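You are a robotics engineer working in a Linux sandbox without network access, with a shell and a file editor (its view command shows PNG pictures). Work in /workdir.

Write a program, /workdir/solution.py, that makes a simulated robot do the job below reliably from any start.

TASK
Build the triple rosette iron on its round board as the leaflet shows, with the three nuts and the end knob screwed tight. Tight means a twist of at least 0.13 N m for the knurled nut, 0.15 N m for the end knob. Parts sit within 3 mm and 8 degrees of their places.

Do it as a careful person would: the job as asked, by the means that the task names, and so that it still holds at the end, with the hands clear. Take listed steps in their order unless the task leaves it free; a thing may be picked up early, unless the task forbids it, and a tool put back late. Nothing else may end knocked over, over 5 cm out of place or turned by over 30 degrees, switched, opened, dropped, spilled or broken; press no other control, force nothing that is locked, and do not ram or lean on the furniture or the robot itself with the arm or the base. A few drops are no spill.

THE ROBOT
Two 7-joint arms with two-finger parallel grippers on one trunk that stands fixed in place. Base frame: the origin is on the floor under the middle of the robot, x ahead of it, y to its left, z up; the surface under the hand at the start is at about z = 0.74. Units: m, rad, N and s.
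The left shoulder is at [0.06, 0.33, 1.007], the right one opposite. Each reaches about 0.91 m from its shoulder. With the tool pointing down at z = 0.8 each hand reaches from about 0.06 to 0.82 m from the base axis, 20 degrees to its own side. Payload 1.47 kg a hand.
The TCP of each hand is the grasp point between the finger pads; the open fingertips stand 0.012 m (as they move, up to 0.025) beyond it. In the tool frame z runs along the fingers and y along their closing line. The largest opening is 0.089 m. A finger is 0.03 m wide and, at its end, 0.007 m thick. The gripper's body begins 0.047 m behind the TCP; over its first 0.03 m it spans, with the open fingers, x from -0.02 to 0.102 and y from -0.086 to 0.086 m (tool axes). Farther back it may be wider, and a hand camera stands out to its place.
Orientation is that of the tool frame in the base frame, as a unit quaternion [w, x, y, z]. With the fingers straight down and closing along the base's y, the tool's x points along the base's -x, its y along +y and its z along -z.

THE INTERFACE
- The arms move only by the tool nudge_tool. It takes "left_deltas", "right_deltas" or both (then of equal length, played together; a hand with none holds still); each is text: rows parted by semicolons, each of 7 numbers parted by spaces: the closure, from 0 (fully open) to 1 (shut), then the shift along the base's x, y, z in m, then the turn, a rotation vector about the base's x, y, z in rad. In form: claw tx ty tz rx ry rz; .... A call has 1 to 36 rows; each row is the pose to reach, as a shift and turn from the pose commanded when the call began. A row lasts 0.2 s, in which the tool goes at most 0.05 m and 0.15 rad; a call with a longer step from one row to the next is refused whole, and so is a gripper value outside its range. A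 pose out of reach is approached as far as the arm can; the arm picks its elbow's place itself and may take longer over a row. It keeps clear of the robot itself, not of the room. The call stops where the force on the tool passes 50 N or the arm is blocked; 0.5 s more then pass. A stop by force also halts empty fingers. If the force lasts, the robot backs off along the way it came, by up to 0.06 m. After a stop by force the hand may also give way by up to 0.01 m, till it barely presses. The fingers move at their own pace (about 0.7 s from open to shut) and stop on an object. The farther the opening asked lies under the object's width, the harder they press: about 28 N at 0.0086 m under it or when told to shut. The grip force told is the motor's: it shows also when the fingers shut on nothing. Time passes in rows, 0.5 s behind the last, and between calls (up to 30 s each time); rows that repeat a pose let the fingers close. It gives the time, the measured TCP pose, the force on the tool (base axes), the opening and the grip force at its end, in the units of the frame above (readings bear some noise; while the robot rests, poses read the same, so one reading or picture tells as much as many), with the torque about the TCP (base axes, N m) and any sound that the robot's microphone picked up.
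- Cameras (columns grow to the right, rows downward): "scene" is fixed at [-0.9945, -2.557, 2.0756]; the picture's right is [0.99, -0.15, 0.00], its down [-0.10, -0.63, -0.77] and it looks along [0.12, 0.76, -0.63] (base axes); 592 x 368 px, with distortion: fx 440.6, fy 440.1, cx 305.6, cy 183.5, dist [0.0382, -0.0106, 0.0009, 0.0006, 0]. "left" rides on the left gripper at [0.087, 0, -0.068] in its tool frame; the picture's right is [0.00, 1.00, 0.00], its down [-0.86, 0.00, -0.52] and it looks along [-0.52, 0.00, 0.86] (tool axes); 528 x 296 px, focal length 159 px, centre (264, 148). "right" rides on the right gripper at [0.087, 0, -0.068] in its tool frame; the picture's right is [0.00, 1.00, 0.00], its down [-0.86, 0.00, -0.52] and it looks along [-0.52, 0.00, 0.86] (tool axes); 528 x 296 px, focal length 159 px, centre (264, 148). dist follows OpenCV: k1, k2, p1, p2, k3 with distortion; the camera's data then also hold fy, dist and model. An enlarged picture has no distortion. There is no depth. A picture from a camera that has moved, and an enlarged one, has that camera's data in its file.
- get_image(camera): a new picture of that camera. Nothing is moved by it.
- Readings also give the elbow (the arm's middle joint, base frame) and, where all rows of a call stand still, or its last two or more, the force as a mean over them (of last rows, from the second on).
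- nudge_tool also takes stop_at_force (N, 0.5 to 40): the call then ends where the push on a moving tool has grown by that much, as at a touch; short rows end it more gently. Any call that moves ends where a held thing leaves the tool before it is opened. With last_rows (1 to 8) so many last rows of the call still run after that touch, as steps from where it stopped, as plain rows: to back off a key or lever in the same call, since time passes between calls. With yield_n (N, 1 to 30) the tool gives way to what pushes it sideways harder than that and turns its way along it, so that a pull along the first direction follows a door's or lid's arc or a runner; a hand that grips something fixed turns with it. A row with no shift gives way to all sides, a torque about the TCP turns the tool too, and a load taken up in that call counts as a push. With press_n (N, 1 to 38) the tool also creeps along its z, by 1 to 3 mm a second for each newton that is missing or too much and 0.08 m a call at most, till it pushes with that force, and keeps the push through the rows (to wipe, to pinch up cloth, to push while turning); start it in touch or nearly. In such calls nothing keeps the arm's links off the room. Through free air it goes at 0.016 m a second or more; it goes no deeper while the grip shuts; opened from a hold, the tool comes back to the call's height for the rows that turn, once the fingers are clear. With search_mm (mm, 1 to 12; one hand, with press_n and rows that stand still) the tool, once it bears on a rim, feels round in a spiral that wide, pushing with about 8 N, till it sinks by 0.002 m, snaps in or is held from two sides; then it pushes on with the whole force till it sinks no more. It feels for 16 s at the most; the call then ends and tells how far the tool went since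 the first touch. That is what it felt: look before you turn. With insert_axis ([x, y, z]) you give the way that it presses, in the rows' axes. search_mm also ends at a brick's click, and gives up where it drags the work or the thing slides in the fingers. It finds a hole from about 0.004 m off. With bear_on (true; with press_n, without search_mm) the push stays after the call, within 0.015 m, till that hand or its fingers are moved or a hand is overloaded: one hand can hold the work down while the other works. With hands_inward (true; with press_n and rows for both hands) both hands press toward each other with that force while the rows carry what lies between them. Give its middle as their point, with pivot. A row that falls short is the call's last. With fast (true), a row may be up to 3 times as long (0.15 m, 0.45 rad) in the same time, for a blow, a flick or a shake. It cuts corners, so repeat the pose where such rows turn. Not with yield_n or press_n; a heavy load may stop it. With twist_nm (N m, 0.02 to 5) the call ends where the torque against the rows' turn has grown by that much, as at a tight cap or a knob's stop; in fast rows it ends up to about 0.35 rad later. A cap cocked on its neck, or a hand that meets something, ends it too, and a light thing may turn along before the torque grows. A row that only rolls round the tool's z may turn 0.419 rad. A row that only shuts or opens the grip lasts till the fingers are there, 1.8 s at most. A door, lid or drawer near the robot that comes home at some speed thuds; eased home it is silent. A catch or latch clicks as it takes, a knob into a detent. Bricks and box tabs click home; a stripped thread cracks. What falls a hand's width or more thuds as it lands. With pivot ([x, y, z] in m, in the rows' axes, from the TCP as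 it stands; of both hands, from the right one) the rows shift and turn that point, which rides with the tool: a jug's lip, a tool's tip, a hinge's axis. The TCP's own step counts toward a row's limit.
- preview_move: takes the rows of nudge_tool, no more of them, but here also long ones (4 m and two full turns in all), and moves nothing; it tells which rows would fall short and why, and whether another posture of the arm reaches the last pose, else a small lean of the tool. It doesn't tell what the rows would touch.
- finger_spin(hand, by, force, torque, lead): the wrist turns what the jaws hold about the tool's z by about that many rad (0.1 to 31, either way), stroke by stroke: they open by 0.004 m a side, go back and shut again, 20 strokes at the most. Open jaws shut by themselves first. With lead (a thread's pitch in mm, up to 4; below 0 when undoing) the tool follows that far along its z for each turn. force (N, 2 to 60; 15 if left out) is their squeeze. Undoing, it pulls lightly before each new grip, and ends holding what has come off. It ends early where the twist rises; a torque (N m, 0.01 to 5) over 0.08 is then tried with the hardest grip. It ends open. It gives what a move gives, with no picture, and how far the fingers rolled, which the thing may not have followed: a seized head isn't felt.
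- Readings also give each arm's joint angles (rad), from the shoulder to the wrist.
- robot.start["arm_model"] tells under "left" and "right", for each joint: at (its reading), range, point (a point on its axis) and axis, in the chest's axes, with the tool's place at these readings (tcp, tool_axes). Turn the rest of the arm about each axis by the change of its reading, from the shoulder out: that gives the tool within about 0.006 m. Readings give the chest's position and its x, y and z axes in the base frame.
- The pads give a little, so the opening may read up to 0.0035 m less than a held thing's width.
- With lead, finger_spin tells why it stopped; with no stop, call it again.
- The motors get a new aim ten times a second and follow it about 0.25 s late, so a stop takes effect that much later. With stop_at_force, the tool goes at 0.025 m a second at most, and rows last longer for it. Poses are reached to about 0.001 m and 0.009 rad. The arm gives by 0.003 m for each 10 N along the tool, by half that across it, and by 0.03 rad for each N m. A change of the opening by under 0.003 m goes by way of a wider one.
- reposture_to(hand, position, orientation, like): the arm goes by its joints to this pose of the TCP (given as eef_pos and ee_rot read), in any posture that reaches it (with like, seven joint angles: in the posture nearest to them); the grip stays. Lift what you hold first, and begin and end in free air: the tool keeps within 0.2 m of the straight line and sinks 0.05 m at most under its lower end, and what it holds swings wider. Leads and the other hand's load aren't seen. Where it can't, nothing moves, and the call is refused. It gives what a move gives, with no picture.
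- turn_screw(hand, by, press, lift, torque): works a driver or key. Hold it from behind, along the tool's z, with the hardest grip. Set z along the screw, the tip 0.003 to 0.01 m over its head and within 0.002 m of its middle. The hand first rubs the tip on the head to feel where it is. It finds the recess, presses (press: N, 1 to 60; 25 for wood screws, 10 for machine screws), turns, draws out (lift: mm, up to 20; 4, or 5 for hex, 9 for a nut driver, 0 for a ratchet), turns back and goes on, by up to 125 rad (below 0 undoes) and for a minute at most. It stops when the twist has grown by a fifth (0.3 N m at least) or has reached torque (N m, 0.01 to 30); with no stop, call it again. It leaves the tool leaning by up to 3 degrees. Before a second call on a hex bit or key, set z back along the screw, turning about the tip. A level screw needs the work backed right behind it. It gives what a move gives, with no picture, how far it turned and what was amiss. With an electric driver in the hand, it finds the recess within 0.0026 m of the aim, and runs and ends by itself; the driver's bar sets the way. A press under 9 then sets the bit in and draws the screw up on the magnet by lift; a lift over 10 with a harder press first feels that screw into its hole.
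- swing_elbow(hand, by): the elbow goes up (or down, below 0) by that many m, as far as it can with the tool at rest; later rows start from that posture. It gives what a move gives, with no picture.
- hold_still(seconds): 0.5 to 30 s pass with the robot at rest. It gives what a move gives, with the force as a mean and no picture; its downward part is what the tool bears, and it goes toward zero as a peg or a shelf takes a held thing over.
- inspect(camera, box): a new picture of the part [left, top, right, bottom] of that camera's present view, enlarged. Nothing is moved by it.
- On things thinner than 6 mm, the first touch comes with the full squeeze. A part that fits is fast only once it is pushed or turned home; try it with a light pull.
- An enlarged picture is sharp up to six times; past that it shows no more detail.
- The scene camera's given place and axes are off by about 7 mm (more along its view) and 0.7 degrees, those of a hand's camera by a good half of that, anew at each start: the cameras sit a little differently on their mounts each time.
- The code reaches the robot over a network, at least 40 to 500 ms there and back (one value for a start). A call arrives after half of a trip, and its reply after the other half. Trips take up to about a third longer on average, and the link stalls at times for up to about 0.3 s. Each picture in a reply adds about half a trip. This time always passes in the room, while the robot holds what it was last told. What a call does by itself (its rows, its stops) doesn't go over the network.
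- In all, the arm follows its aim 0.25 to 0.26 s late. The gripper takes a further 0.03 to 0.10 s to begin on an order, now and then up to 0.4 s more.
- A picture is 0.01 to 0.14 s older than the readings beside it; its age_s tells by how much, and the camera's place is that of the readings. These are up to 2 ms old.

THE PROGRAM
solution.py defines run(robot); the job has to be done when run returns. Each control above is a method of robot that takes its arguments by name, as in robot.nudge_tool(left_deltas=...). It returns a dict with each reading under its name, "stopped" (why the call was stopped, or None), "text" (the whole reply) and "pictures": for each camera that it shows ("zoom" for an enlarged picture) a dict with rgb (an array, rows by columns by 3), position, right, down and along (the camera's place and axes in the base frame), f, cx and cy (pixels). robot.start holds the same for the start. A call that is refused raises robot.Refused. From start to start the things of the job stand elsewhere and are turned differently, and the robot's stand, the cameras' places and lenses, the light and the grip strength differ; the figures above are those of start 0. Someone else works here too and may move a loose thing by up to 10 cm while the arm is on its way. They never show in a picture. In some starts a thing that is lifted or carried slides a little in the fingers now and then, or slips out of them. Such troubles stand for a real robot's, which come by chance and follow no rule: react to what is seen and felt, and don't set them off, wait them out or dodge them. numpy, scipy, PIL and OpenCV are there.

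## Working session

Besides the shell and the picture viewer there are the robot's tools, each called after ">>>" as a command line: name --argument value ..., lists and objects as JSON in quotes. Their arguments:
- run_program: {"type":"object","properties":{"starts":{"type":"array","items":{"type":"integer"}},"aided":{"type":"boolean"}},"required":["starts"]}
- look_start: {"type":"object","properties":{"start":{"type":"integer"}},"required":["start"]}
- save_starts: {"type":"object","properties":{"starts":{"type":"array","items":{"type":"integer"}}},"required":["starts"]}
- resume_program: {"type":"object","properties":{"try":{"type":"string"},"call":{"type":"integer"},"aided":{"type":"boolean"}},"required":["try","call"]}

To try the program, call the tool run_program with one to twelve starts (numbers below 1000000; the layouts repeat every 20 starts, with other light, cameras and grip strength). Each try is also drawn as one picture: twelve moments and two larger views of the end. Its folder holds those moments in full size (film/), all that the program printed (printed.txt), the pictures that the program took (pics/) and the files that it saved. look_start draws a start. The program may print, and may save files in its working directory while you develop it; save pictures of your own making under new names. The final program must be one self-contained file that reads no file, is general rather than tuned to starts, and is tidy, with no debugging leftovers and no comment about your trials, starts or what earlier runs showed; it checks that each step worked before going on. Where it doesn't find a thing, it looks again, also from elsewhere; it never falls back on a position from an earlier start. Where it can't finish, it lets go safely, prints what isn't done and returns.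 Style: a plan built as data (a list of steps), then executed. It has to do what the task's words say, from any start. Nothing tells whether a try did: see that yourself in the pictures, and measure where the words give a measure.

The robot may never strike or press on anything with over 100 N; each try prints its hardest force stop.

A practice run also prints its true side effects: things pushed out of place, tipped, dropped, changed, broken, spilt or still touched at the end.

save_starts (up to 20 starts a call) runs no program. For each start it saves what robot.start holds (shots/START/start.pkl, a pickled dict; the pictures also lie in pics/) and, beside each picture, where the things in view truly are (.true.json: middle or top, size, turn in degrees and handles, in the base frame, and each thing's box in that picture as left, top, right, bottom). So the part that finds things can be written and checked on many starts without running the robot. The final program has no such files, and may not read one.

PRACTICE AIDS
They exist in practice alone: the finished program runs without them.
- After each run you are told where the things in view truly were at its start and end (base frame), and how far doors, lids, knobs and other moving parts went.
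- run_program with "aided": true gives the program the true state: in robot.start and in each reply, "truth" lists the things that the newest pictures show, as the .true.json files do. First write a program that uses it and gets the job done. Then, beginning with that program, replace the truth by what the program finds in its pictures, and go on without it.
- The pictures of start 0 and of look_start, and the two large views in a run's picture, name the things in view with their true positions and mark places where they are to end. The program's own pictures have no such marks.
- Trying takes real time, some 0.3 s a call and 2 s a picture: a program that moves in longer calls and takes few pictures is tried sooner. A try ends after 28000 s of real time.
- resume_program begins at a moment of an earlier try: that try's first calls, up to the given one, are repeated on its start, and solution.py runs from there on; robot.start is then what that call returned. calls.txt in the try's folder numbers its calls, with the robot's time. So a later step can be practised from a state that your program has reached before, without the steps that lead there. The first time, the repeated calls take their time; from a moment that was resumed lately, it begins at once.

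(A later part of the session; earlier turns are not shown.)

>>> run_program --starts '[412,413,414,415,416,417,418,419,420,421,422,423]'

```text
start 412: the program ran to its end; ended at 1394 s after 536 calls; force stops 0; side effects: none; picture: runs/037_start412/film.png
truly, at the start (base frame, m): rosette board middle [0.511, 0.069, 0.754], turned -89.0 degrees; heart batter mould middle [0.5, 0.236, 0.759], turned 53.0 degrees; flower batter mould middle [0.381, 0.301, 0.759], turned 14.0 degrees; clover batter mould middle [0.554, 0.349, 0.759], turned -54.0 degrees; three-armed stem middle [0.584, -0.166, 0.812], turned -61.0 degrees; heat guard middle [0.354, -0.206, 0.747], turned 55.0 degrees; wooden grip middle [0.478, -0.186, 0.78], turned 171.0 degrees; knurled nut middle [0.38, 0.192, 0.747], turned -175.0 degrees; knurled nut middle [0.314, 0.042, 0.747], turned 71.0 degrees; knurled nut middle [0.349, -0.143, 0.747], turned -75.0 degrees; end knob middle [0.422, -0.296, 0.75], turned -173.0 degrees; piston rod middle [0.455, -0.358, 0.798], turned 90.0 degrees; pump spring middle [0.535, -0.36, 0.762], turned 90.0 degrees; pump lid middle [0.435, -0.48, 0.751], turned -90.0 degrees; pump body middle [0.545, -0.48, 0.806], turned -90.0 degrees; rosette iron leaflet middle [0.799, 0.179, 0.873], turned -94.0 degrees
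truly, at the end (base frame, m): rosette board middle [0.511, 0.07, 0.754], turned -90.0 degrees; heart batter mould middle [0.564, 0.071, 0.78], turned -89.0 degrees; flower batter mould middle [0.485, 0.115, 0.78], turned -28.0 degrees; clover batter mould middle [0.486, 0.022, 0.78], turned -90.0 degrees; three-armed stem middle [0.524, 0.07, 0.857], turned -88.0 degrees; heat guard middle [0.513, 0.07, 0.834], turned 162.0 degrees; wooden grip middle [0.513, 0.069, 0.881], turned -142.0 degrees; knurled nut middle [0.485, 0.115, 0.796], turned -176.0 degrees; knurled nut middle [0.567, 0.071, 0.796], turned 159.0 degrees; knurled nut middle [0.486, 0.022, 0.796], turned -124.0 degrees; end knob middle [0.512, 0.07, 0.931], turned 115.0 degrees; rosette iron leaflet middle [0.799, 0.179, 0.873], turned -94.0 degrees; guide bush middle [0.32, -0.54, 0.751], turned 90.0 degrees; pump lid middle [0.435, -0.48, 0.751], turned -90.0 degrees; piston rod middle [0.455, -0.358, 0.798], turned 90.0 degrees; pump body middle [0.545, -0.48, 0.806], turned -90.0 degrees

start 413: the program ran to its end; ended at 2154 s after 815 calls; force stops 0; side effects: none; picture: runs/037_start413/film.png
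truly, at the start (base frame, m): rosette board middle [0.511, -0.066, 0.754], turned -74.0 degrees; heart batter mould middle [0.446, 0.151, 0.759], turned -82.0 degrees; flower batter mould middle [0.569, 0.121, 0.759], turned -36.0 degrees; clover batter mould middle [0.309, 0.08, 0.759], turned 138.0 degrees; three-armed stem middle [0.569, -0.286, 0.812], turned -70.0 degrees; heat guard middle [0.31, -0.015, 0.747], turned -154.0 degrees; wooden grip middle [0.426, -0.301, 0.78], turned -13.0 degrees; knurled nut middle [0.374, 0.22, 0.747], turned 59.0 degrees; knurled nut middle [0.349, -0.128, 0.747], turned 76.0 degrees; knurled nut middle [0.421, -0.392, 0.747], turned -67.0 degrees; end knob middle [0.369, -0.266, 0.75], turned -110.0 degrees; piston rod middle [0.455, -0.508, 0.798], turned 90.0 degrees; pump spring middle [0.535, -0.51, 0.762], turned 90.0 degrees; pump lid middle [0.435, -0.63, 0.751], turned -90.0 degrees; pump body middle [0.545, -0.63, 0.806], turned -90.0 degrees; rosette iron leaflet middle [0.801, -0.015, 0.873], turned -94.0 degrees
truly, at the end (base frame, m): rosette board middle [0.511, -0.065, 0.754], turned -74.0 degrees; heart batter mould middle [0.56, -0.05, 0.78], turned -75.0 degrees; flower batter mould middle [0.473, -0.027, 0.78], turned -72.0 degrees; clover batter mould middle [0.498, -0.116, 0.78], turned 108.0 degrees; three-armed stem middle [0.523, -0.06, 0.857], turned -73.0 degrees; heat guard middle [0.511, -0.064, 0.834], turned -39.0 degrees; wooden grip middle [0.511, -0.064, 0.881], turned 104.0 degrees; knurled nut middle [0.473, -0.027, 0.796], turned -18.0 degrees; knurled nut middle [0.563, -0.049, 0.796], turned 7.0 degrees; knurled nut middle [0.498, -0.116, 0.796], turned 6.0 degrees; end knob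 middle [0.512, -0.064, 0.931], turned -62.0 degrees; rosette iron leaflet middle [0.801, -0.015, 0.873], turned -94.0 degrees; docker frame middle [0.5, 0.574, 0.842], turned -90.0 degrees; wheel spacer middle [0.375, 0.47, 0.745], turned 134.0 degrees; wheel spacer middle [0.375, 0.53, 0.745], turned 123.0 degrees; thumb nut middle [0.43, 0.405, 0.75], turned 90.0 degrees

start 414: the program ran to its end; ended at 1618 s after 600 calls; force stops 0; side effects: none; picture: runs/037_start414/film.png
truly, at the start (base frame, m): rosette board middle [0.523, -0.025, 0.754], turned -74.0 degrees; heart batter mould middle [0.34, 0.196, 0.759], turned 127.0 degrees; flower batter mould middle [0.553, 0.172, 0.759], turned -172.0 degrees; clover batter mould middle [0.465, 0.197, 0.759], turned 37.0 degrees; three-armed stem middle [0.614, -0.263, 0.812], turned -59.0 degrees; heat guard middle [0.399, -0.195, 0.747], turned -100.0 degrees; wooden grip middle [0.488, -0.191, 0.78], turned -65.0 degrees; knurled nut middle [0.308, -0.024, 0.747], turned -162.0 degrees; knurled nut middle [0.348, 0.049, 0.747], turned -116.0 degrees; knurled nut middle [0.405, -0.295, 0.747], turned 77.0 degrees; end knob middle [0.327, -0.354, 0.75], turned -56.0 degrees; piston rod middle [0.455, -0.458, 0.798], turned 90.0 degrees; pump spring middle [0.535, -0.46, 0.762], turned 90.0 degrees; pump body middle [0.545, -0.58, 0.806], turned -90.0 degrees; pump lid middle [0.435, -0.58, 0.751], turned -90.0 degrees; rosette iron leaflet middle [0.765, 0.086, 0.873], turned -92.0 degrees
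truly, at the end (base frame, m): rosette board middle [0.523, -0.024, 0.754], turned -74.0 degrees; heart batter mould middle [0.573, -0.011, 0.78], turned -75.0 degrees; flower batter mould middle [0.486, 0.013, 0.78], turned 166.0 degrees; clover batter mould middle [0.511, -0.076, 0.78], turned 17.0 degrees; three-armed stem middle [0.535, -0.021, 0.857], turned -74.0 degrees; heat guard middle [0.524, -0.024, 0.834], turned -55.0 degrees; wooden grip middle [0.525, -0.024, 0.881], turned -48.0 degrees; knurled nut middle [0.486, 0.013, 0.796], turned 180.0 degrees; knurled nut middle [0.576, -0.01, 0.796], turned 151.0 degrees; knurled nut middle [0.511, -0.076, 0.796], turned 117.0 degrees; end knob middle [0.524, -0.024, 0.931], turned 63.0 degrees; rosette iron leaflet middle [0.765, 0.086, 0.873], turned -92.0 degrees; docker frame middle [0.5, 0.624, 0.842], turned -90.0 degrees; wheel spacer middle [0.375, 0.52, 0.745], turned 134.0 degrees; wheel spacer middle [0.375, 0.58, 0.745], turned 123.0 degrees; thumb nut middle [0.43, 0.455, 0.75], turned 90.0 degrees

start 415: the program ran to its end; ended at 1642 s after 647 calls; force stops 0; side effects: none; picture: runs/037_start415/film.png
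truly, at the start (base frame, m): rosette board middle [0.466, -0.087, 0.754], turned -72.0 degrees; heart batter mould middle [0.269, -0.012, 0.759], turned -80.0 degrees; flower batter mould middle [0.343, 0.095, 0.759], turned 122.0 degrees; clover batter mould middle [0.506, 0.173, 0.759], turned -48.0 degrees; three-armed stem middle [0.485, -0.355, 0.812], turned -172.0 degrees; heat guard middle [0.389, -0.256, 0.747], turned -5.0 degrees; wooden grip middle [0.362, -0.411, 0.78], turned 86.0 degrees; knurled nut middle [0.416, 0.117, 0.747], turned -113.0 degrees; knurled nut middle [0.308, -0.154, 0.747], turned 95.0 degrees; knurled nut middle [0.263, -0.102, 0.747], turned 48.0 degrees; end knob middle [0.297, -0.399, 0.75], turned 59.0 degrees; piston rod middle [0.405, -0.508, 0.798], turned 90.0 degrees; pump spring middle [0.485, -0.51, 0.762], turned 90.0 degrees; pump body middle [0.495, -0.63, 0.806], turned -90.0 degrees; pump lid middle [0.385, -0.63, 0.751], turned -90.0 degrees; guide bush middle [0.27, -0.69, 0.751], turned 90.0 degrees
truly, at the end (base frame, m): rosette board middle [0.465, -0.087, 0.754], turned -73.0 degrees; heart batter mould middle [0.514, -0.073, 0.78], turned -72.0 degrees; flower batter mould middle [0.427, -0.051, 0.78], turned 108.0 degrees; clover batter mould middle [0.453, -0.14, 0.78], turned -72.0 degrees; three-armed stem middle [0.463, -0.099, 0.857], turned 167.0 degrees; heat guard middle [0.466, -0.088, 0.834], turned 24.0 degrees; wooden grip middle [0.465, -0.088, 0.881], turned 140.0 degrees; knurled nut middle [0.517, -0.072, 0.796], turned 143.0 degrees; knurled nut middle [0.453, -0.14, 0.796], turned 111.0 degrees; knurled nut middle [0.427, -0.051, 0.796], turned 30.0 degrees; end knob middle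 [0.465, -0.088, 0.931], turned 77.0 degrees; docker frame middle [0.45, 0.574, 0.842], turned -90.0 degrees; rosette iron leaflet middle [0.751, -0.066, 0.873], turned -94.0 degrees; wheel spacer middle [0.325, 0.47, 0.745], turned 134.0 degrees; wheel spacer middle [0.325, 0.53, 0.745], turned 123.0 degrees; thumb nut middle [0.38, 0.405, 0.75], turned 90.0 degrees

start 416: the program ran to its end; ended at 2048 s after 731 calls; force stops 0; side effects: none; picture: runs/037_start416/film.png
truly, at the start (base frame, m): rosette board middle [0.494, -0.126, 0.754], turned -83.0 degrees; heart batter mould middle [0.385, 0.039, 0.759], turned -91.0 degrees; flower batter mould middle [0.642, 0.15, 0.759], turned 98.0 degrees; clover batter mould middle [0.559, 0.076, 0.759], turned -90.0 degrees; three-armed stem middle [0.558, -0.342, 0.812], turned -79.0 degrees; heat guard middle [0.309, -0.251, 0.747], turned -81.0 degrees; wooden grip middle [0.426, -0.282, 0.78], turned -58.0 degrees; knurled nut middle [0.317, -0.075, 0.747], turned 87.0 degrees; knurled nut middle [0.296, -0.142, 0.747], turned 62.0 degrees; knurled nut middle [0.304, -0.357, 0.747], turned 54.0 degrees; end knob middle [0.414, -0.347, 0.75], turned -100.0 degrees; piston rod middle [0.455, -0.558, 0.798], turned 90.0 degrees; pump spring middle [0.535, -0.56, 0.762], turned 90.0 degrees; pump body middle [0.545, -0.68, 0.806], turned -90.0 degrees; pump lid middle [0.435, -0.68, 0.751], turned -90.0 degrees; thumb nut middle [0.43, 0.355, 0.75], turned 90.0 degrees
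truly, at the end (base frame, m): rosette board middle [0.494, -0.127, 0.754], turned -82.0 degrees; heart batter mould middle [0.545, -0.119, 0.78], turned -77.0 degrees; flower batter mould middle [0.462, -0.085, 0.78], turned 93.0 degrees; clover batter mould middle [0.476, -0.178, 0.78], turned -79.0 degrees; three-armed stem middle [0.507, -0.124, 0.857], turned -81.0 degrees; heat guard middle [0.496, -0.127, 0.834], turned 16.0 degrees; wooden grip middle [0.496, -0.126, 0.881], turned -49.0 degrees; knurled nut middle [0.548, -0.119, 0.796], turned 7.0 degrees; knurled nut middle [0.462, -0.085, 0.796], turned 84.0 degrees; knurled nut middle [0.476, -0.178, 0.796], turned -164.0 degrees; end knob middle [0.495, -0.126, 0.931], turned -46.0 degrees; docker frame middle [0.5, 0.524, 0.842], turned -90.0 degrees; rosette iron leaflet middle [0.809, -0.167, 0.873], turned -89.0 degrees; wheel spacer middle [0.375, 0.48, 0.745], turned 123.0 degrees; wheel spacer middle [0.375, 0.42, 0.745], turned 134.0 degrees; wheel spacer middle [0.375, 0.54, 0.745], turned 112.0 degrees

start 417: the program ran to its end; ended at 1564 s after 606 calls; force stops 0; side effects: none; picture: runs/037_start417/film.png
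truly, at the start (base frame, m): rosette board middle [0.545, -0.074, 0.754], turned -79.0 degrees; heart batter mould middle [0.548, 0.104, 0.759], turned -84.0 degrees; flower batter mould middle [0.492, 0.206, 0.759], turned -87.0 degrees; clover batter mould middle [0.644, 0.188, 0.759], turned 99.0 degrees; three-armed stem middle [0.637, -0.316, 0.812], turned -102.0 degrees; heat guard middle [0.461, -0.26, 0.747], turned -112.0 degrees; wooden grip middle [0.417, -0.334, 0.78], turned 64.0 degrees; knurled nut middle [0.372, 0.068, 0.747], turned 97.0 degrees; knurled nut middle [0.336, -0.081, 0.747], turned 34.0 degrees; knurled nut middle [0.33, -0.316, 0.747], turned 2.0 degrees; end knob middle [0.581, -0.446, 0.75], turned -34.0 degrees; piston rod middle [0.505, -0.508, 0.798], turned 90.0 degrees; pump spring middle [0.585, -0.51, 0.762], turned 90.0 degrees; pump lid middle [0.485, -0.63, 0.751], turned -90.0 degrees; pump body middle [0.595, -0.63, 0.806], turned -90.0 degrees; guide bush middle [0.37, -0.69, 0.751], turned 90.0 degrees
truly, at the end (base frame, m): rosette board middle [0.545, -0.074, 0.754], turned -79.0 degrees; heart batter mould middle [0.595, -0.064, 0.78], turned -76.0 degrees; flower batter mould middle [0.509, -0.034, 0.78], turned -138.0 degrees; clover batter mould middle [0.529, -0.125, 0.78], turned 102.0 degrees; three-armed stem middle [0.557, -0.072, 0.857], turned -77.0 degrees; heat guard middle [0.545, -0.075, 0.834], turned -91.0 degrees; wooden grip middle [0.546, -0.074, 0.881], turned 93.0 degrees; knurled nut middle [0.598, -0.063, 0.796], turned 3.0 degrees; knurled nut middle [0.509, -0.034, 0.796], turned 75.0 degrees; knurled nut middle [0.529, -0.125, 0.796], turned 99.0 degrees; end knob middle [0.545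, -0.074, 0.931], turned 33.0 degrees; rosette iron leaflet middle [0.847, -0.172, 0.873], turned -100.0 degrees; docker frame middle [0.55, 0.574, 0.842], turned -90.0 degrees; wheel spacer middle [0.425, 0.47, 0.745], turned 134.0 degrees; wheel spacer middle [0.425, 0.53, 0.745], turned 123.0 degrees; wheel spacer middle [0.425, 0.59, 0.745], turned 112.0 degrees

start 418: the program ran to its end; ended at 1332 s after 552 calls; force stops 0; side effects: none; picture: runs/037_start418/film.png
truly, at the start (base frame, m): rosette board middle [0.614, -0.053, 0.754], turned 177.0 degrees; heart batter mould middle [0.712, 0.18, 0.759], turned -130.0 degrees; flower batter mould middle [0.617, 0.149, 0.759], turned -51.0 degrees; clover batter mould middle [0.446, 0.004, 0.759], turned -66.0 degrees; three-armed stem middle [0.643, -0.262, 0.812], turned -156.0 degrees; heat guard middle [0.515, -0.352, 0.747], turned -131.0 degrees; wooden grip middle [0.499, -0.274, 0.78], turned 72.0 degrees; knurled nut middle [0.392, 0.107, 0.747], turned 55.0 degrees; knurled nut middle [0.467, -0.067, 0.747], turned 93.0 degrees; knurled nut middle [0.526, -0.201, 0.747], turned -85.0 degrees; end knob middle [0.418, -0.208, 0.75], turned -151.0 degrees; piston rod middle [0.555, -0.508, 0.798], turned 90.0 degrees; pump spring middle [0.635, -0.51, 0.762], turned 90.0 degrees; pump lid middle [0.535, -0.63, 0.751], turned -90.0 degrees; pump body middle [0.645, -0.63, 0.806], turned -90.0 degrees; thumb nut middle [0.53, 0.405, 0.75], turned 90.0 degrees
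truly, at the end (base frame, m): rosette board middle [0.614, -0.053, 0.754], turned 176.0 degrees; heart batter mould middle [0.61, -0.104, 0.78], turned 173.0 degrees; flower batter mould middle [0.663, -0.031, 0.78], turned -63.0 degrees; clover batter mould middle [0.571, -0.022, 0.78], turned -94.0 degrees; three-armed stem middle [0.613, -0.065, 0.857], turned 174.0 degrees; heat guard middle [0.614, -0.054, 0.834], turned -137.0 degrees; wooden grip middle [0.614, -0.053, 0.881], turned 96.0 degrees; knurled nut middle [0.663, -0.031, 0.796], turned -43.0 degrees; knurled nut middle [0.609, -0.107, 0.796], turned 113.0 degrees; knurled nut middle [0.571, -0.022, 0.796], turned -122.0 degrees; end knob middle [0.614, -0.053, 0.931], turned -119.0 degrees; rosette iron leaflet middle [0.848, -0.147, 0.873], turned -86.0 degrees; wheel spacer middle [0.475, 0.47, 0.745], turned 134.0 degrees; wheel spacer middle [0.475, 0.53, 0.745], turned 123.0 degrees; docker frame middle [0.6, 0.574, 0.842], turned -90.0 degrees; wheel spacer middle [0.475, 0.59, 0.745], turned 112.0 degrees

start 419: the program ran to its end; ended at 1519 s after 626 calls; force stops 0; side effects: none; picture: runs/037_start419/film.png
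truly, at the start (base frame, m): rosette board middle [0.612, -0.051, 0.754], turned 164.0 degrees; heart batter mould middle [0.382, 0.035, 0.759], turned 78.0 degrees; flower batter mould middle [0.604, 0.224, 0.759], turned -5.0 degrees; clover batter mould middle [0.727, 0.144, 0.759], turned -115.0 degrees; three-armed stem middle [0.473, -0.306, 0.812], turned -94.0 degrees; heat guard middle [0.409, -0.466, 0.747], turned 179.0 degrees; wooden grip middle [0.735, -0.319, 0.78], turned 96.0 degrees; knurled nut middle [0.474, 0.103, 0.747], turned 75.0 degrees; knurled nut middle [0.453, -0.112, 0.747], turned -166.0 degrees; knurled nut middle [0.434, -0.162, 0.747], turned -151.0 degrees; end knob middle [0.628, -0.377, 0.75], turned 92.0 degrees; piston rod middle [0.555, -0.508, 0.798], turned 90.0 degrees; pump spring middle [0.635, -0.51, 0.762], turned 90.0 degrees; pump lid middle [0.535, -0.63, 0.751], turned -90.0 degrees; pump body middle [0.645, -0.63, 0.806], turned -90.0 degrees; guide bush middle [0.42, -0.69, 0.751], turned 90.0 degrees
truly, at the end (base frame, m): rosette board middle [0.613, -0.05, 0.754], turned 164.0 degrees; heart batter mould middle [0.6, -0.098, 0.78], turned 165.0 degrees; flower batter mould middle [0.667, -0.037, 0.78], turned -14.0 degrees; clover batter mould middle [0.577, -0.012, 0.78], turned -16.0 degrees; three-armed stem middle [0.625, -0.048, 0.857], turned -76.0 degrees; heat guard middle [0.614, -0.051, 0.834], turned -107.0 degrees; wooden grip middle [0.614, -0.051, 0.881], turned 125.0 degrees; knurled nut middle [0.577, -0.012, 0.796], turned 86.0 degrees; knurled nut middle [0.599, -0.102, 0.796], turned -171.0 degrees; knurled nut middle [0.667, -0.037, 0.796], turned -16.0 degrees; end knob middle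 [0.613, -0.05, 0.931], turned 153.0 degrees; rosette iron leaflet middle [0.888, 0.019, 0.873], turned -89.0 degrees; wheel spacer middle [0.475, 0.47, 0.745], turned 134.0 degrees; wheel spacer middle [0.475, 0.53, 0.745], turned 123.0 degrees; docker frame middle [0.6, 0.574, 0.842], turned -90.0 degrees; wheel spacer middle [0.475, 0.59, 0.745], turned 112.0 degrees

start 420: the program ran to its end; ended at 1340 s after 519 calls; force stops 0; side effects: none; picture: runs/037_start420/film.png
truly, at the start (base frame, m): rosette board middle [0.582, 0.015, 0.754], turned -92.0 degrees; heart batter mould middle [0.614, 0.228, 0.759], turned 84.0 degrees; flower batter mould middle [0.561, 0.31, 0.759], turned -113.0 degrees; clover batter mould middle [0.491, 0.181, 0.759], turned 151.0 degrees; three-armed stem middle [0.62, -0.174, 0.812], turned -102.0 degrees; heat guard middle [0.625, -0.334, 0.747], turned 54.0 degrees; wooden grip middle [0.409, -0.039, 0.78], turned 14.0 degrees; knurled nut middle [0.599, 0.151, 0.747], turned 21.0 degrees; knurled nut middle [0.411, 0.037, 0.747], turned 20.0 degrees; knurled nut middle [0.483, -0.294, 0.747], turned 3.0 degrees; end knob middle [0.433, -0.241, 0.75], turned -153.0 degrees
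truly, at the end (base frame, m): rosette board middle [0.583, 0.015, 0.754], turned -92.0 degrees; heart batter mould middle [0.635, 0.014, 0.78], turned -93.0 degrees; flower batter mould middle [0.559, 0.063, 0.78], turned -152.0 degrees; clover batter mould middle [0.556, -0.03, 0.78], turned 179.0 degrees; three-armed stem middle [0.596, 0.015, 0.857], turned -92.0 degrees; heat guard middle [0.584, 0.016, 0.834], turned -144.0 degrees; wooden grip middle [0.584, 0.016, 0.881], turned 25.0 degrees; knurled nut middle [0.556, -0.03, 0.796], turned 134.0 degrees; knurled nut middle [0.559, 0.063, 0.796], turned 29.0 degrees; knurled nut middle [0.639, 0.014, 0.796], turned 143.0 degrees; end knob middle [0.584, 0.015, 0.931], turned -78.0 degrees; rosette iron leaflet middle [0.869, -0.018, 0.873], turned -86.0 degrees; guide bush middle [0.42, -0.59, 0.751], turned 90.0 degrees; pump lid middle [0.535, -0.53, 0.751], turned -90.0 degrees; piston rod middle [0.555, -0.408, 0.798], turned 90.0 degrees

start 421: the program ran to its end; ended at 1515 s after 684 calls; force stops 0; side effects: none; picture: runs/037_start421/film.png
truly, at the start (base frame, m): rosette board middle [0.615, -0.171, 0.754], turned 37.0 degrees; heart batter mould middle [0.707, 0.019, 0.759], turned -91.0 degrees; flower batter mould middle [0.479, 0.071, 0.759], turned 172.0 degrees; clover batter mould middle [0.685, 0.15, 0.759], turned 71.0 degrees; three-armed stem middle [0.754, -0.45, 0.812], turned 100.0 degrees; heat guard middle [0.513, -0.392, 0.747], turned -178.0 degrees; wooden grip middle [0.442, -0.34, 0.78], turned 100.0 degrees; knurled nut middle [0.566, 0.131, 0.747], turned -21.0 degrees; knurled nut middle [0.44, -0.138, 0.747], turned 62.0 degrees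; knurled nut middle [0.654, -0.436, 0.747], turned 84.0 degrees; end knob middle [0.606, -0.401, 0.75], turned 10.0 degrees; piston rod middle [0.605, -0.558, 0.798], turned 90.0 degrees; pump spring middle [0.685, -0.56, 0.762], turned 90.0 degrees; pump lid middle [0.585, -0.68, 0.751], turned -90.0 degrees; guide bush middle [0.47, -0.74, 0.751], turned 90.0 degrees; pump body middle [0.695, -0.68, 0.806], turned -90.0 degrees
truly, at the end (base frame, m): rosette board middle [0.615, -0.171, 0.754], turned 36.0 degrees; heart batter mould middle [0.586, -0.13, 0.78], turned 35.0 degrees; flower batter mould middle [0.594, -0.219, 0.78], turned 160.0 degrees; clover batter mould middle [0.669, -0.166, 0.78], turned 39.0 degrees; three-armed stem middle [0.61, -0.181, 0.857], turned 156.0 degrees; heat guard middle [0.616, -0.171, 0.834], turned 158.0 degrees; wooden grip middle [0.616, -0.171, 0.881], turned 129.0 degrees; knurled nut middle [0.584, -0.128, 0.796], turned -30.0 degrees; knurled nut middle [0.669, -0.166, 0.796], turned -172.0 degrees; knurled nut middle [0.594, -0.219, 0.796], turned 134.0 degrees; end knob middle [0.615, -0.17, 0.931], turned 62.0 degrees; rosette iron leaflet middle [0.944, -0.139, 0.873], turned -83.0 degrees; wheel spacer middle [0.525, 0.48, 0.745], turned 123.0 degrees; wheel spacer middle [0.525, 0.42, 0.745], turned 134.0 degrees

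start 422: the program ran to its end; ended at 1546 s after 657 calls; force stops 0; side effects: none; picture: runs/037_start422/film.png
truly, at the start (base frame, m): rosette board middle [0.541, -0.019, 0.754], turned -84.0 degrees; heart batter mould middle [0.339, 0.149, 0.759], turned -79.0 degrees; flower batter mould middle [0.448, 0.144, 0.759], turned -43.0 degrees; clover batter mould middle [0.461, 0.268, 0.759], turned -24.0 degrees; three-armed stem middle [0.593, -0.217, 0.812], turned -78.0 degrees; heat guard middle [0.362, -0.192, 0.747], turned -81.0 degrees; wooden grip middle [0.584, -0.385, 0.78], turned -134.0 degrees; knurled nut middle [0.382, -0.041, 0.747], turned 96.0 degrees; knurled nut middle [0.477, -0.164, 0.747], turned -37.0 degrees; end knob middle [0.408, -0.391, 0.75], turned 178.0 degrees; piston rod middle [0.455, -0.458, 0.798], turned 90.0 degrees; pump spring middle [0.535, -0.46, 0.762], turned 90.0 degrees; pump body middle [0.545, -0.58, 0.806], turned -90.0 degrees; pump lid middle [0.435, -0.58, 0.751], turned -90.0 degrees; rosette iron leaflet middle [0.783, -0.097, 0.873], turned -90.0 degrees
truly, at the end (base frame, m): rosette board middle [0.568, 0.021, 0.754], turned -85.0 degrees; heart batter mould middle [0.619, 0.024, 0.78], turned -83.0 degrees; flower batter mould middle [0.539, 0.065, 0.78], turned -85.0 degrees; clover batter mould middle [0.545, -0.027, 0.78], turned -87.0 degrees; three-armed stem middle [0.581, 0.022, 0.857], turned -85.0 degrees; heat guard middle [0.569, 0.021, 0.834], turned -140.0 degrees; wooden grip middle [0.569, 0.021, 0.881], turned -66.0 degrees; knurled nut middle [0.539, 0.065, 0.796], turned 114.0 degrees; knurled nut middle [0.622, 0.025, 0.796], turned -3.0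 degrees; knurled nut middle [0.545, -0.027, 0.796], turned -21.0 degrees; end knob middle [0.569, 0.021, 0.931], turned -39.0 degrees; rosette iron leaflet middle [0.783, -0.097, 0.873], turned -90.0 degrees; piston rod middle [0.455, -0.458, 0.798], turned 90.0 degrees; guide bush middle [0.32, -0.64, 0.751], turned 90.0 degrees; pump lid middle [0.435, -0.58, 0.751], turned -90.0 degrees; pump spring middle [0.535, -0.46, 0.762], turned 90.0 degrees

start 423: the program ran to its end; ended at 1643 s after 627 calls; force stops 0; side effects: none; picture: runs/037_start423/film.png
truly, at the start (base frame, m): rosette board middle [0.604, -0.023, 0.754], turned 103.0 degrees; heart batter mould middle [0.509, 0.234, 0.759], turned -109.0 degrees; flower batter mould middle [0.619, 0.247, 0.759], turned 115.0 degrees; clover batter mould middle [0.782, 0.181, 0.759], turned -69.0 degrees; three-armed stem middle [0.529, -0.351, 0.812], turned -90.0 degrees; heat guard middle [0.413, -0.055, 0.747], turned -50.0 degrees; wooden grip middle [0.508, -0.23, 0.78], turned 82.0 degrees; knurled nut middle [0.429, 0.206, 0.747], turned -18.0 degrees; knurled nut middle [0.428, 0.096, 0.747], turned 12.0 degrees; knurled nut middle [0.597, -0.255, 0.747], turned -70.0 degrees; end knob middle [0.699, -0.233, 0.75], turned -57.0 degrees; piston rod middle [0.555, -0.458, 0.798], turned 90.0 degrees; pump spring middle [0.635, -0.46, 0.762], turned 90.0 degrees; rosette iron leaflet middle [0.849, -0.113, 0.873], turned -92.0 degrees; pump lid middle [0.535, -0.58, 0.751], turned -90.0 degrees; pump body middle [0.645, -0.58, 0.806], turned -90.0 degrees
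truly, at the end (base frame, m): rosette board middle [0.604, -0.023, 0.754], turned 103.0 degrees; heart batter mould middle [0.556, -0.035, 0.78], turned 103.0 degrees; flower batter mould middle [0.642, -0.062, 0.78], turned 101.0 degrees; clover batter mould middle [0.621, 0.029, 0.78], turned -77.0 degrees; three-armed stem middle [0.608, -0.011, 0.857], turned -17.0 degrees; heat guard middle [0.605, -0.023, 0.834], turned 52.0 degrees; wooden grip middle [0.605, -0.023, 0.881], turned 100.0 degrees; knurled nut middle [0.621, 0.029, 0.796], turned 100.0 degrees; knurled nut middle [0.642, -0.062, 0.796], turned 98.0 degrees; knurled nut middle [0.552, -0.035, 0.796], turned -43.0 degrees; end knob middle [0.605, -0.023, 0.931], turned -132.0 degrees; rosette iron leaflet middle [0.849, -0.113, 0.873], turned -92.0 degrees; wheel spacer middle [0.475, 0.52, 0.745], turned 134.0 degrees; wheel spacer middle [0.475, 0.58, 0.745], turned 123.0 degrees; docker frame middle [0.6, 0.624, 0.842], turned -90.0 degrees; thumb nut middle [0.53, 0.455, 0.75], turned 90.0 degrees
```

```bash
cd /workdir; for d in runs/037_*; do echo "== $d $(grep -c 'done:' $d/log.txt)"; grep -E "TROUBLE|LOST|UNWIND|PRINT|found again|set aside" $d/log.txt | cut -c1-170; done
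```

```text
== runs/037_start412 12
[120 217s] UNWIND right [2.416, 0.712, -3.058, 2.269, 0.058, 1.583, -2.241]
[486 1193s] set aside end knob [ 0.45   -0.12    0.7401]
== runs/037_start413 12
[117 233s] TROUBLE set the stem over the three studs: the stem is not where it was
[132 265s] found again 48 stem 0.0 [ 0.5957 -0.2523  0.7404]
[258 619s] LOST nut [0.4151 0.119  0.8095] 0.0131 stopped in row 11 (left hand): the held thing left the tool; the commanded pose is now the measured one
[258 619s] TROUBLE screw a nut tight on the flower mould's stud: the nut is not where it was
[273 657s] found again 84 nut 0.85 [0.3988 0.1864 0.7404]
[300 728s] found again 90 nut 0.0 [0.3963 0.1846 0.7404]
[490 1329s] LOST heat guard [ 0.4263 -0.043   0.8788] 0.0112 stopped in row 11 (left hand): the held thing left the tool; the commanded pose is now the measured one
[490 1329s] TROUBLE slide the heat guard down the rod: the heat guard is not where it was
[506 1378s] found again 135 heat guard 0.0 [ 0.3754 -0.0282  0.7404]
[517 1420s] LOST heat guard [ 0.4257 -0.0452  0.8446] 0.0113 stopped in row 9 (right hand): the held thing left the tool; the commanded pose is now the measured one
[517 1420s] TROUBLE slide the heat guard down the rod: the heat guard is not where it was
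[532 1459s] found again 144 heat guard 0.0 [ 0.3913 -0.0326  0.7404]
[611 1624s] TROUBLE slide the wooden grip down the rod: the wooden grip stops 50 mm too high
[640 1678s] LOST wooden grip [ 0.5106 -0.0643  0.9347] 0.0187 stopped in row 4 (right hand): the held thing left the tool; the commanded pose is now the measured one
[640 1678s] TROUBLE slide the wooden grip down the rod: the wooden grip is not where it was
[678 1769s] found again 189 wooden grip 1.5708 [ 0.4752 -0.2985  0.7404]
[688 1792s] set aside wooden grip [ 0.6    -0.3     0.7404]
[706 1839s] found again 198 wooden grip 1.5708 [ 0.6015 -0.2989  0.7404]
[727 1889s] UNWIND right [2.48, -0.229, -2.215, 1.754, -0.557, 1.216, 1.52]
[738 1918s] found again 204 wooden grip 0.0 [ 0.5996 -0.2963  0.7404]
== runs/037_start414 12
[103 202s] TROUBLE set the clover mould in its outline: the clover mould is not where it was
[118 237s] found again 43 clover mould 0.0 [0.4605 0.2573 0.7402]
[539 1388s] set aside end knob [ 0.57   -0.21    0.7402]
[542 1417s] UNWIND left [-1.784, -1.337, 2.087, 1.0, 0.941, 1.023, 0.492]
== runs/037_start415 12
[63 116s] LOST heart mould [ 0.3388 -0.0261  0.7899] 0.0 stopped in row 8 (left hand): the held thing left the tool; the commanded pose is now the measured one
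[63 116s] TROUBLE set the heart mould in its outline: the heart mould is not where it was
[78 155s] found again 32 heart mould 0.0 [ 0.2733 -0.0105  0.7398]
[139 258s] LOST clover mould [0.4862 0.0495 0.7878] 0.0001 stopped in row 11 (left hand): the held thing left the tool; the commanded pose is now the measured one
[139 258s] TROUBLE set the clover mould in its outline: the clover mould is not where it was
[154 290s] found again 53 clover mould 0.0 [0.4949 0.1145 0.7398]
[530 1266s] TROUBLE slide the heat guard down the rod: the heat guard stops 25 mm too high
[530 1266s] set aside heat guard [0.51   0.12   0.7398]
[590 1432s] set aside end knob [0.54   0.09   0.7398]
== runs/037_start416 12
[342 881s] set aside nut [0.57   0.06   0.7402]
[343 885s] LOST nut [ 0.3383 -0.3041  0.784 ] 0.0133 stopped in row 7 (left hand): the held thing left the tool; the commanded pose is now the measured one
[343 885s] TROUBLE screw a nut tight on the clover mould's stud: the nut is not where it was
[371 992s] found again 104 nut 1.7538 [ 0.4858 -0.1104  0.7697]
[381 1026s] TROUBLE screw a nut tight on the clover mould's stud: the fingers met something beside the nut
[392 1059s] TROUBLE screw a nut tight on the clover mould's stud: the nut is not where it was
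[431 1170s] found again 128 nut 0.0 [ 0.3073 -0.4478  0.7402]
[440 1196s] set aside nut [0.51   0.06   0.7402]
[441 1201s] LOST nut [ 0.3406 -0.3673  0.7766] 0.0134 stopped in row 9 (right hand): the held thing left the tool; the commanded pose is now the measured one
[441 1201s] TROUBLE screw a nut tight on the clover mould's stud: the nut is not where it was
[456 1239s] found again 137 nut 0.0 [ 0.3168 -0.418   0.7402]
[466 1265s] set aside nut [0.57   0.09   0.7402]
[467 1270s] LOST nut [ 0.3596 -0.3322  0.826 ] 0.0165 stopped in row 10 (right hand): the held thing left the tool; the commanded pose is now the measured one
[467 1270s] TROUBLE screw a nut tight on the clover mould's stud: the nut is not where it was
[482 1309s] found again 146 nut 0.85 [ 0.33   -0.29    0.7402]
[488 1334s] set aside nut [ 0.6    -0.33    0.7402]
[506 1383s] found again 152 nut 0.85 [ 0.599  -0.3311  0.7402]
[536 1460s] found again 161 nut 0.0 [ 0.6015 -0.3332  0.7402]
[653 1816s] UNWIND right [2.257, 0.723, -2.96, 2.258, 0.119, 1.604, -2.314]
== runs/037_start417 12
[54 105s] TROUBLE set the heart mould in its outline: the heart mould is not where it was
[69 140s] found again 30 heart mould 0.0 [0.4727 0.1419 0.7402]
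[104 206s] LOST flower mould [0.4945 0.1414 0.7612] 0.0001 stopped in row 8 (left hand): the held thing left the tool; the commanded pose is now the measured one
[104 206s] TROUBLE set the flower mould in its outline: the flower mould is not where it was
[119 240s] found again 45 flower mould 0.0 [0.4922 0.192  0.7402]
[525 1293s] LOST end knob [ 0.5747 -0.3659  0.8003] 0.0177 stopped in row 9 (right hand): the held thing left the tool; the commanded pose is now the measured one
[525 1293s] TROUBLE screw the end knob tight on the rod: the end knob is not where it was
[540 1327s] found again 146 end knob 0.0 [ 0.5612 -0.453   0.7402]
[550 1356s] set aside end knob [0.66   0.09   0.7402]
== runs/037_start418 12
[98 168s] UNWIND right [2.276, 0.728, -2.976, 2.265, 0.11, 1.6, -2.304]
[141 236s] LOST stem [ 0.6261 -0.1726  0.8212] 0.0 stopped in row 9 (right hand): the held thing left the tool; the commanded pose is now the measured one
[141 236s] TROUBLE set the stem over the three studs: the stem is not where it was
[156 264s] found again 50 stem 0.0 [ 0.648  -0.2251  0.7404]
== runs/037_start419 12
[71 135s] UNWIND right [2.241, 0.728, -2.955, 2.26, 0.122, 1.602, -2.328]
[126 238s] TROUBLE set the stem over the three studs: the stem is not where it was
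[141 268s] found again 49 stem 0.0 [ 0.4137 -0.2882  0.74  ]
[420 951s] UNWIND left [2.267, 0.724, -2.972, 2.26, 0.115, 1.602, -2.314]
[546 1288s] UNWIND right [-2.035, -0.398, 2.512, 2.094, -0.318, 0.236, 0.88]
== runs/037_start420 12
== runs/037_start421 12
[125 236s] LOST stem [ 0.6821 -0.2848  0.81  ] 0.0001 stopped in row 16 (right hand): the held thing left the tool; the commanded pose is now the measured one
[125 236s] TROUBLE set the stem over the three studs: the stem is not where it was
[140 264s] found again 50 stem 0.0 [ 0.7048 -0.3434  0.7397]
== runs/037_start422 12
[50 92s] TROUBLE calibrate the hand cameras on the board: the board is not where it was
[129 213s] LOST flower mould [0.4944 0.1031 0.792 ] 0.0 stopped in row 7 (left hand): the held thing left the tool; the commanded pose is now the measured one
[129 213s] TROUBLE set the flower mould in its outline: the flower mould is not where it was
[144 246s] found again 64 flower mould 0.0 [0.4489 0.1464 0.7404]
[518 1186s] LOST heat guard [ 0.4324 -0.1183  0.8284] 0.0109 stopped in row 11 (right hand): the held thing left the tool; the commanded pose is now the measured one
[518 1186s] TROUBLE slide the heat guard down the rod: the heat guard is not where it was
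[534 1221s] found again 155 heat guard 0.0 [ 0.3971 -0.1532  0.7404]
[566 1303s] LOST wooden grip [ 0.5744 -0.1339  0.8851] 0.0187 stopped in row 23 (right hand): the held thing left the tool; the commanded pose is now the measured one
[566 1303s] TROUBLE slide the wooden grip down the rod: the wooden grip is not where it was
[581 1332s] found again 170 wooden grip 0.0 [ 0.5749 -0.1876  0.7404]
== runs/037_start423 12
[2 3s] UNWIND right [1.674, -0.506, -1.169, 1.962, -0.469, 1.41, -2.506]
[241 534s] TROUBLE screw a nut tight on the flower mould's stud: the nut is not where it was
[257 578s] found again 74 nut 0.0 [0.4942 0.1574 0.7405]
[349 868s] LOST nut [0.5203 0.1223 0.8204] 0.016 stopped in row 12 (left hand): the held thing left the tool; the commanded pose is now the measured one
[349 868s] TROUBLE screw a nut tight on the clover mould's stud: the nut is not where it was
[364 903s] found again 100 nut 3.1416 [0.4631 0.1049 0.7405]
[367 925s] UNWIND right [-2.107, -0.644, 2.786, 1.609, 0.482, 1.023, 1.072]
[400 1002s] found again 109 nut 1.5708 [0.4581 0.1039 0.7405]
[403 1020s] UNWIND right [3.058, -0.958, -2.019, 1.637, -0.716, 1.094, 1.864]
[435 1095s] found again 118 nut 0.0 [0.4569 0.1061 0.7405]
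[552 1426s] UNWIND right [2.192, -0.188, -1.943, 2.204, -0.229, 0.881, 0.134]
```

```bash
cd /workdir; awk -F'[][ ]' '$2>=570 && $2<=645' runs/037_start413/log.txt | cut -c1-200; echo; awk -F'[][ ]' '$2>=478 && $2<=560' runs/037_start415/log.txt | cut -c1-200
```

```text
[574 1560s] stopped stopped in row 11 (right hand): the force on the tool changed by as much as was asked; the commanded pose now lies on the row's line, as far along as 
[574 1560s] insert [ 0.0297  0.4474 56.5725] [-0.2, 0.3, -0.3]
[575 1560s] held 158 0.2157 0.1951 [-0.7134 -0.0489  1.3067] [ 0.0001 -0.0131  0.    ]
[582 1573s] stopped stopped in row 11 (right hand): the force on the tool changed by as much as was asked; the commanded pose now lies on the row's line, as far along as 
[582 1573s] insert [ 0.7496  0.5526 56.1815] [-0.4, -0.3, -0.1]
[583 1573s] held 159 0.2158 0.2471 [-0.6796 -0.0429  1.3763] [ 0.0003 -0.0121 -0.    ]
[586 1580s] stopped stopped in row 12 (right hand): the force on the tool changed by as much as was asked; the commanded pose now lies on the row's line, as far along as 
[586 1580s] insert [-1.9504  1.2526 53.7815] [-0.2, 0.0, -0.8]
[587 1580s] held 160 0.2049 0.166 [-0.5043  0.0478  1.1117] [ 0.0013 -0.0107 -0.0002]
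[593 1593s] stopped stopped in row 12 (right hand): the force on the tool changed by as much as was asked; the commanded pose now lies on the row's line, as far along as 
[593 1593s] insert [ 0.5752 -0.735  54.5407] [0.1, -1.6, 0.6]
[594 1593s] held 161 0.2079 0.2547 [-0.646  -0.1294  0.5998] [-0.0001 -0.0119  0.    ]
[597 1600s] stopped stopped in row 12 (right hand): the force on the tool changed by as much as was asked; the commanded pose now lies on the row's line, as far along as 
[597 1600s] insert [-2.4641 -1.5996 52.9865] [0.7, 0.1, 1.3]
[598 1600s] held 162 0.1949 0.2025 [-0.5352 -0.0208  1.1034] [ 0.0005 -0.0114  0.    ]
[602 1609s] stopped stopped in row 11 (right hand): the force on the tool changed by as much as was asked; the commanded pose now lies on the row's line, as far along as 
[602 1609s] insert [ 2.8776  0.938  55.5723] [-0.5, 0.5, -1.2]
[603 1609s] held 163 0.1983 0.2845 [-0.2022  0.0215  1.0365] [-0.0004 -0.0059  0.0001]
[609 1621s] stopped stopped in row 11 (right hand): the force on the tool changed by as much as was asked; the commanded pose now lies on the row's line, as far along as 
[609 1621s] insert [ 0.1172 -0.4976 53.2276] [0.5, -0.4, 0.5]
[610 1621s] held 164 0.2028 0.3987 [18.7733  0.0114 -0.0615] [-0.0006  0.3182 -0.0004]
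[611 1624s] TROUBLE slide the wooden grip down the rod: the wooden grip stops 50 mm too high
[614 1629s] board 165 0.4609 [ 0.5103 -0.0649  0.7404] 0.2575 [-0.4261 -0.8024]
[615 1629s] held 166 0.3069 0.4056 [1.0749 0.0214 0.4535] [ 0.0003  0.0119 -0.0003]
[618 1637s] stopped stopped in row 14 (right hand): the force on the tool changed by as much as was asked; the commanded pose now lies on the row's line, as far along as 
[618 1637s] insert [ 0.4987  0.5435 44.8851] [1.0, -0.1, 1.9]
[619 1637s] held 167 0.3103 0.4418 [10.9599  0.1262 -1.3941] [-0.0018  0.1545  0.0007]
[624 1649s] stopped stopped in row 16 (right hand): the force on the tool changed by as much as was asked; the commanded pose now lies on the row's line, as far along as 
[624 1649s] insert [ 1.8021  0.1877 39.5142] [0.0, 0.8, 0.1]
[625 1649s] held 168 0.0291 0.3353 [-38.4534  -0.9085  -0.1831] [ 0.0068 -0.3382 -0.0036]
[629 1659s] stopped stopped in row 15 (right hand): the force on the tool changed by as much as was asked; the commanded pose now lies on the row's line, as far along as 
[629 1659s] insert [-0.9138  0.9766 39.7649] [0.7, 0.5, 0.5]
[630 1659s] held 169 0.1097 0.3909 [-35.8439  -0.8923  -0.4941] [ 0.007  -0.3212  0.0002]
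[633 1666s] stopped stopped in row 11 (right hand): the force on the tool changed by as much as was asked; the commanded pose now lies on the row's line, as far along as 
[633 1666s] insert [ 1.5789 -1.3151 55.5338] [0.3, -0.1, 0.7]
[634 1666s] held 170 0.2545 0.2949 [-0.293   0.0787 -1.1679] [ 0.0008  0.0021 -0.0003]
[638 1675s] stopped stopped in row 12 (right hand): the force on the tool changed by as much as was asked; the commanded pose now lies on the row's line, as far along as 
[638 1675s] insert [ 0.1012  0.8627 56.1005] [-1.0, -0.3, 2.0]
[639 1675s] held 171 0.1895 0.3186 [ 4.573  -0.0791 -2.2611] [ 0.0007  0.1724 -0.0006]
[640 1678s] LOST wooden grip [ 0.5106 -0.0643  0.9347] 0.0187 stopped in row 4 (right hand): the held thing left the tool; the commanded pose is now the measured one
[640 1678s] TROUBLE slide the wooden grip down the rod: the wooden grip is not where it was

[478 1176s] measure 126 heat guard 0.7257 [ 0.3852 -0.2562  0.7398] -0.0 1.7595
[481 1183s] board 127 0.5176 [ 0.4654 -0.0872  0.7398] 0.2695 [ 0.1752 -1.1229]
[482 1183s] held 128 0.8353 0.8997 [-0.0168 -0.0349 -0.4617] [ 0.0002  0.0257 -0.0001]
[488 1192s] stopped stopped in row 4 (right hand): the force on the tool changed by as much as was asked; the commanded pose now lies on the row's line, as far along as t
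[488 1192s] insert [  0.254    1.2279 102.1003] [-1.2, 0.8, -1.0]
[489 1192s] held 129 0.5963 0.89 [ 0.9293  0.0143 -1.6037] [-0.0016 -0.2921  0.    ]
[496 1207s] stopped stopped in row 23 (right hand): the force on the tool changed by as much as was asked; the commanded pose now lies on the row's line, as far along as 
[496 1207s] insert [ 0.9278  0.1433 23.2402] [1.3, 0.0, 0.6]
[497 1207s] held 130 0.7806 0.7773 [-0.096  -0.0224  0.0637] [ 0.0004 -0.009  -0.0001]
[500 1216s] stopped stopped in row 23 (right hand): the force on the tool changed by as much as was asked; the commanded pose now lies on the row's line, as far along as 
[500 1216s] insert [-0.9017  2.5    23.6314] [-0.2, -0.5, 1.1]
[501 1216s] held 131 0.7886 0.7951 [-0.0108  0.0265 -0.1515] [-0.0009  0.0009  0.0002]
[508 1226s] stopped stopped in row 3 (right hand): the force on the tool changed by as much as was asked; the commanded pose now lies on the row's line, as far along as t
[508 1226s] insert [  0.1187  -0.7937 102.5704] [0.5, 0.7, -0.4]
[509 1226s] held 132 0.9191 0.9189 [-0.1014 -0.1012 -0.2242] [ 0.002  -0.0049 -0.0005]
[516 1240s] stopped stopped in row 23 (right hand): the force on the tool changed by as much as was asked; the commanded pose now lies on the row's line, as far along as 
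[516 1240s] insert [-1.45    0.8737 24.1213] [-0.9, -0.3, 1.3]
[517 1240s] held 133 0.7898 0.8026 [ 0.1713  0.0244 -0.1834] [ 0.0005  0.0135 -0.0001]
[520 1249s] stopped stopped in row 23 (right hand): the force on the tool changed by as much as was asked; the commanded pose now lies on the row's line, as far along as 
[520 1249s] insert [ 1.8086  1.103  23.7356] [-0.3, 1.5, 0.8]
[521 1249s] held 134 0.7301 0.8592 [-2.0543  0.0285  0.1399] [ 0.0001 -0.1158 -0.0007]
[528 1264s] stopped stopped in row 23 (right hand): the force on the tool changed by as much as was asked; the commanded pose now lies on the row's line, as far along as 
[528 1264s] insert [ 0.668 -0.506 25.347] [-1.5, 0.6, -0.1]
[529 1264s] held 135 0.8557 0.8554 [-0.0352  0.005   0.0389] [-0.0003 -0.0002  0.    ]
[530 1266s] TROUBLE slide the heat guard down the rod: the heat guard stops 25 mm too high
[530 1266s] set aside heat guard [0.51   0.12   0.7398]
[532 1303s] stopped stopped in row 8 (right hand): the force on the tool changed by as much as was asked; the commanded pose now lies on the row's line, as far along as t
[533 1305s] grasp heat guard left 1.7714 0.55 0.02
[537 1326s] measure 136 heat guard 0.936 [0.5093 0.1206 0.7398] -0.323 0.9309
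[539 1329s] measure 137 heat guard 0.9622 [0.5095 0.1207 0.7398] -0.323 0.2489
[544 1338s] grip 0.0192 19.8 [ 1.1308 -0.0302 -0.2197]
[545 1338s] measure 138 heat guard 0.955 [0.5106 0.1205 0.7398] -0.323 1.0936
[548 1346s] board 139 0.5382 [ 0.4651 -0.0876  0.7398] 0.2926 [-0.3151 -0.3708]
[549 1346s] held 140 0.8908 0.9469 [ 0.2111 -0.005  -0.4077] [ 0.0003 -0.0076  0.0002]
[555 1361s] stopped stopped in row 29 (left hand): the force on the tool changed by as much as was asked; the commanded pose now lies on the row's line, as far along as t
[555 1361s] insert [-0.1893 -0.7882  0.3075] [0.4, -0.7, 0.2]
[558 1364s] fitted 141 heat guard 0.743 [-0.4733 -0.4715  1.5166] 0.0
[558 1364s] done: slide the heat guard down the rod
[558 1364s] grasp wooden grip right 2.8798 -0.0 0.0275
```

```bash
cd /workdir; grep -E "fitted .* mould|board|done" runs/037_start416/log.txt | cut -c1-150 | awk '{k=$3" "$5} k!=p{if(l)print l; print; l=""} k==p{l=$0} {p=k}'
```

```text
[26 43s] done: find the parts
[51 109s] done: calibrate the hand cameras on the board
[63 134s] board 29 0.8726 [ 0.4938 -0.1256  0.7402] 0.1112 [-0.3864  0.248 ]
[69 142s] fitted 31 heart mould 0.8024 [ 0.0308 -0.7937  0.387 ] 0.0354
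[69 142s] done: set the heart mould in its outline
[85 174s] board 35 0.8321 [ 0.4941 -0.1264  0.7402] 0.1051 [ 0.2909 -0.8583]
[91 182s] fitted 37 flower mould 0.9638 [ 0.842  -0.3881  0.4649] -0.0279
[91 182s] done: set the flower mould in its outline
[107 213s] board 41 0.8689 [ 0.4944 -0.1253  0.7402] 0.1043 [0.3587 1.0663]
[116 226s] fitted 43 clover mould 0.941 [ 0.4745 -0.7584  0.7486] -0.3564
[116 226s] done: set the clover mould in its outline
[129 259s] board 47 0.579 [ 0.4948 -0.1258  0.7402] 0.1064 [ 0.3442 -0.4862]
[138 273s] done: set the stem over the three studs
[153 310s] board 53 0.6963 [ 0.4963 -0.1247  0.7402] 0.106 [1.5097 1.1069]
[189 478s] fitted 56 heart mould 0.2912 [ 2.8458 -0.9701 -3.3377] -6.1112
[225 553s] fitted 67 heart mould 0.5603 [ 0.1215 -1.3869  0.1365] 3.7644
[225 553s] done: screw a nut tight on the heart mould's stud
[242 589s] board 71 0.707 [ 0.4965 -0.1256  0.7402] 0.1026 [ 0.2733 -0.897 ]
[279 760s] fitted 74 flower mould 0.3876 [-2.2642  0.1148  1.1246] -5.3209
[333 863s] fitted 91 flower mould 0.5917 [-1.0292 -0.1338  0.5397] -1.9611
[333 863s] done: screw a nut tight on the flower mould's stud
[553 1505s] board 167 0.5133 [ 0.494  -0.126   0.7402] 0.1681 [-2.5492 -0.3987]
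[587 1670s] fitted 170 clover mould 0.4541 [0.0339 0.5314 1.071 ] -8.1507
[629 1752s] fitted 183 clover mould 0.686 [-0.847  -0.6427  0.4687] 0.9831
[629 1752s] done: screw a nut tight on the clover mould's stud
[644 1792s] board 187 0.5527 [ 0.4942 -0.1267  0.7402] 0.1628 [ 0.2083 -0.6676]
[652 1809s] done: slide the heat guard down the rod
[670 1851s] board 193 0.4541 [ 0.4953 -0.1268  0.7402] 0.1573 [ 1.1258 -0.0949]
[680 1870s] done: slide the wooden grip down the rod
[693 1899s] board 199 0.4463 [ 0.4948 -0.1268  0.7402] 0.1596 [-0.5606 -0.0474]
[728 2038s] done: screw the end knob tight on the rod
```

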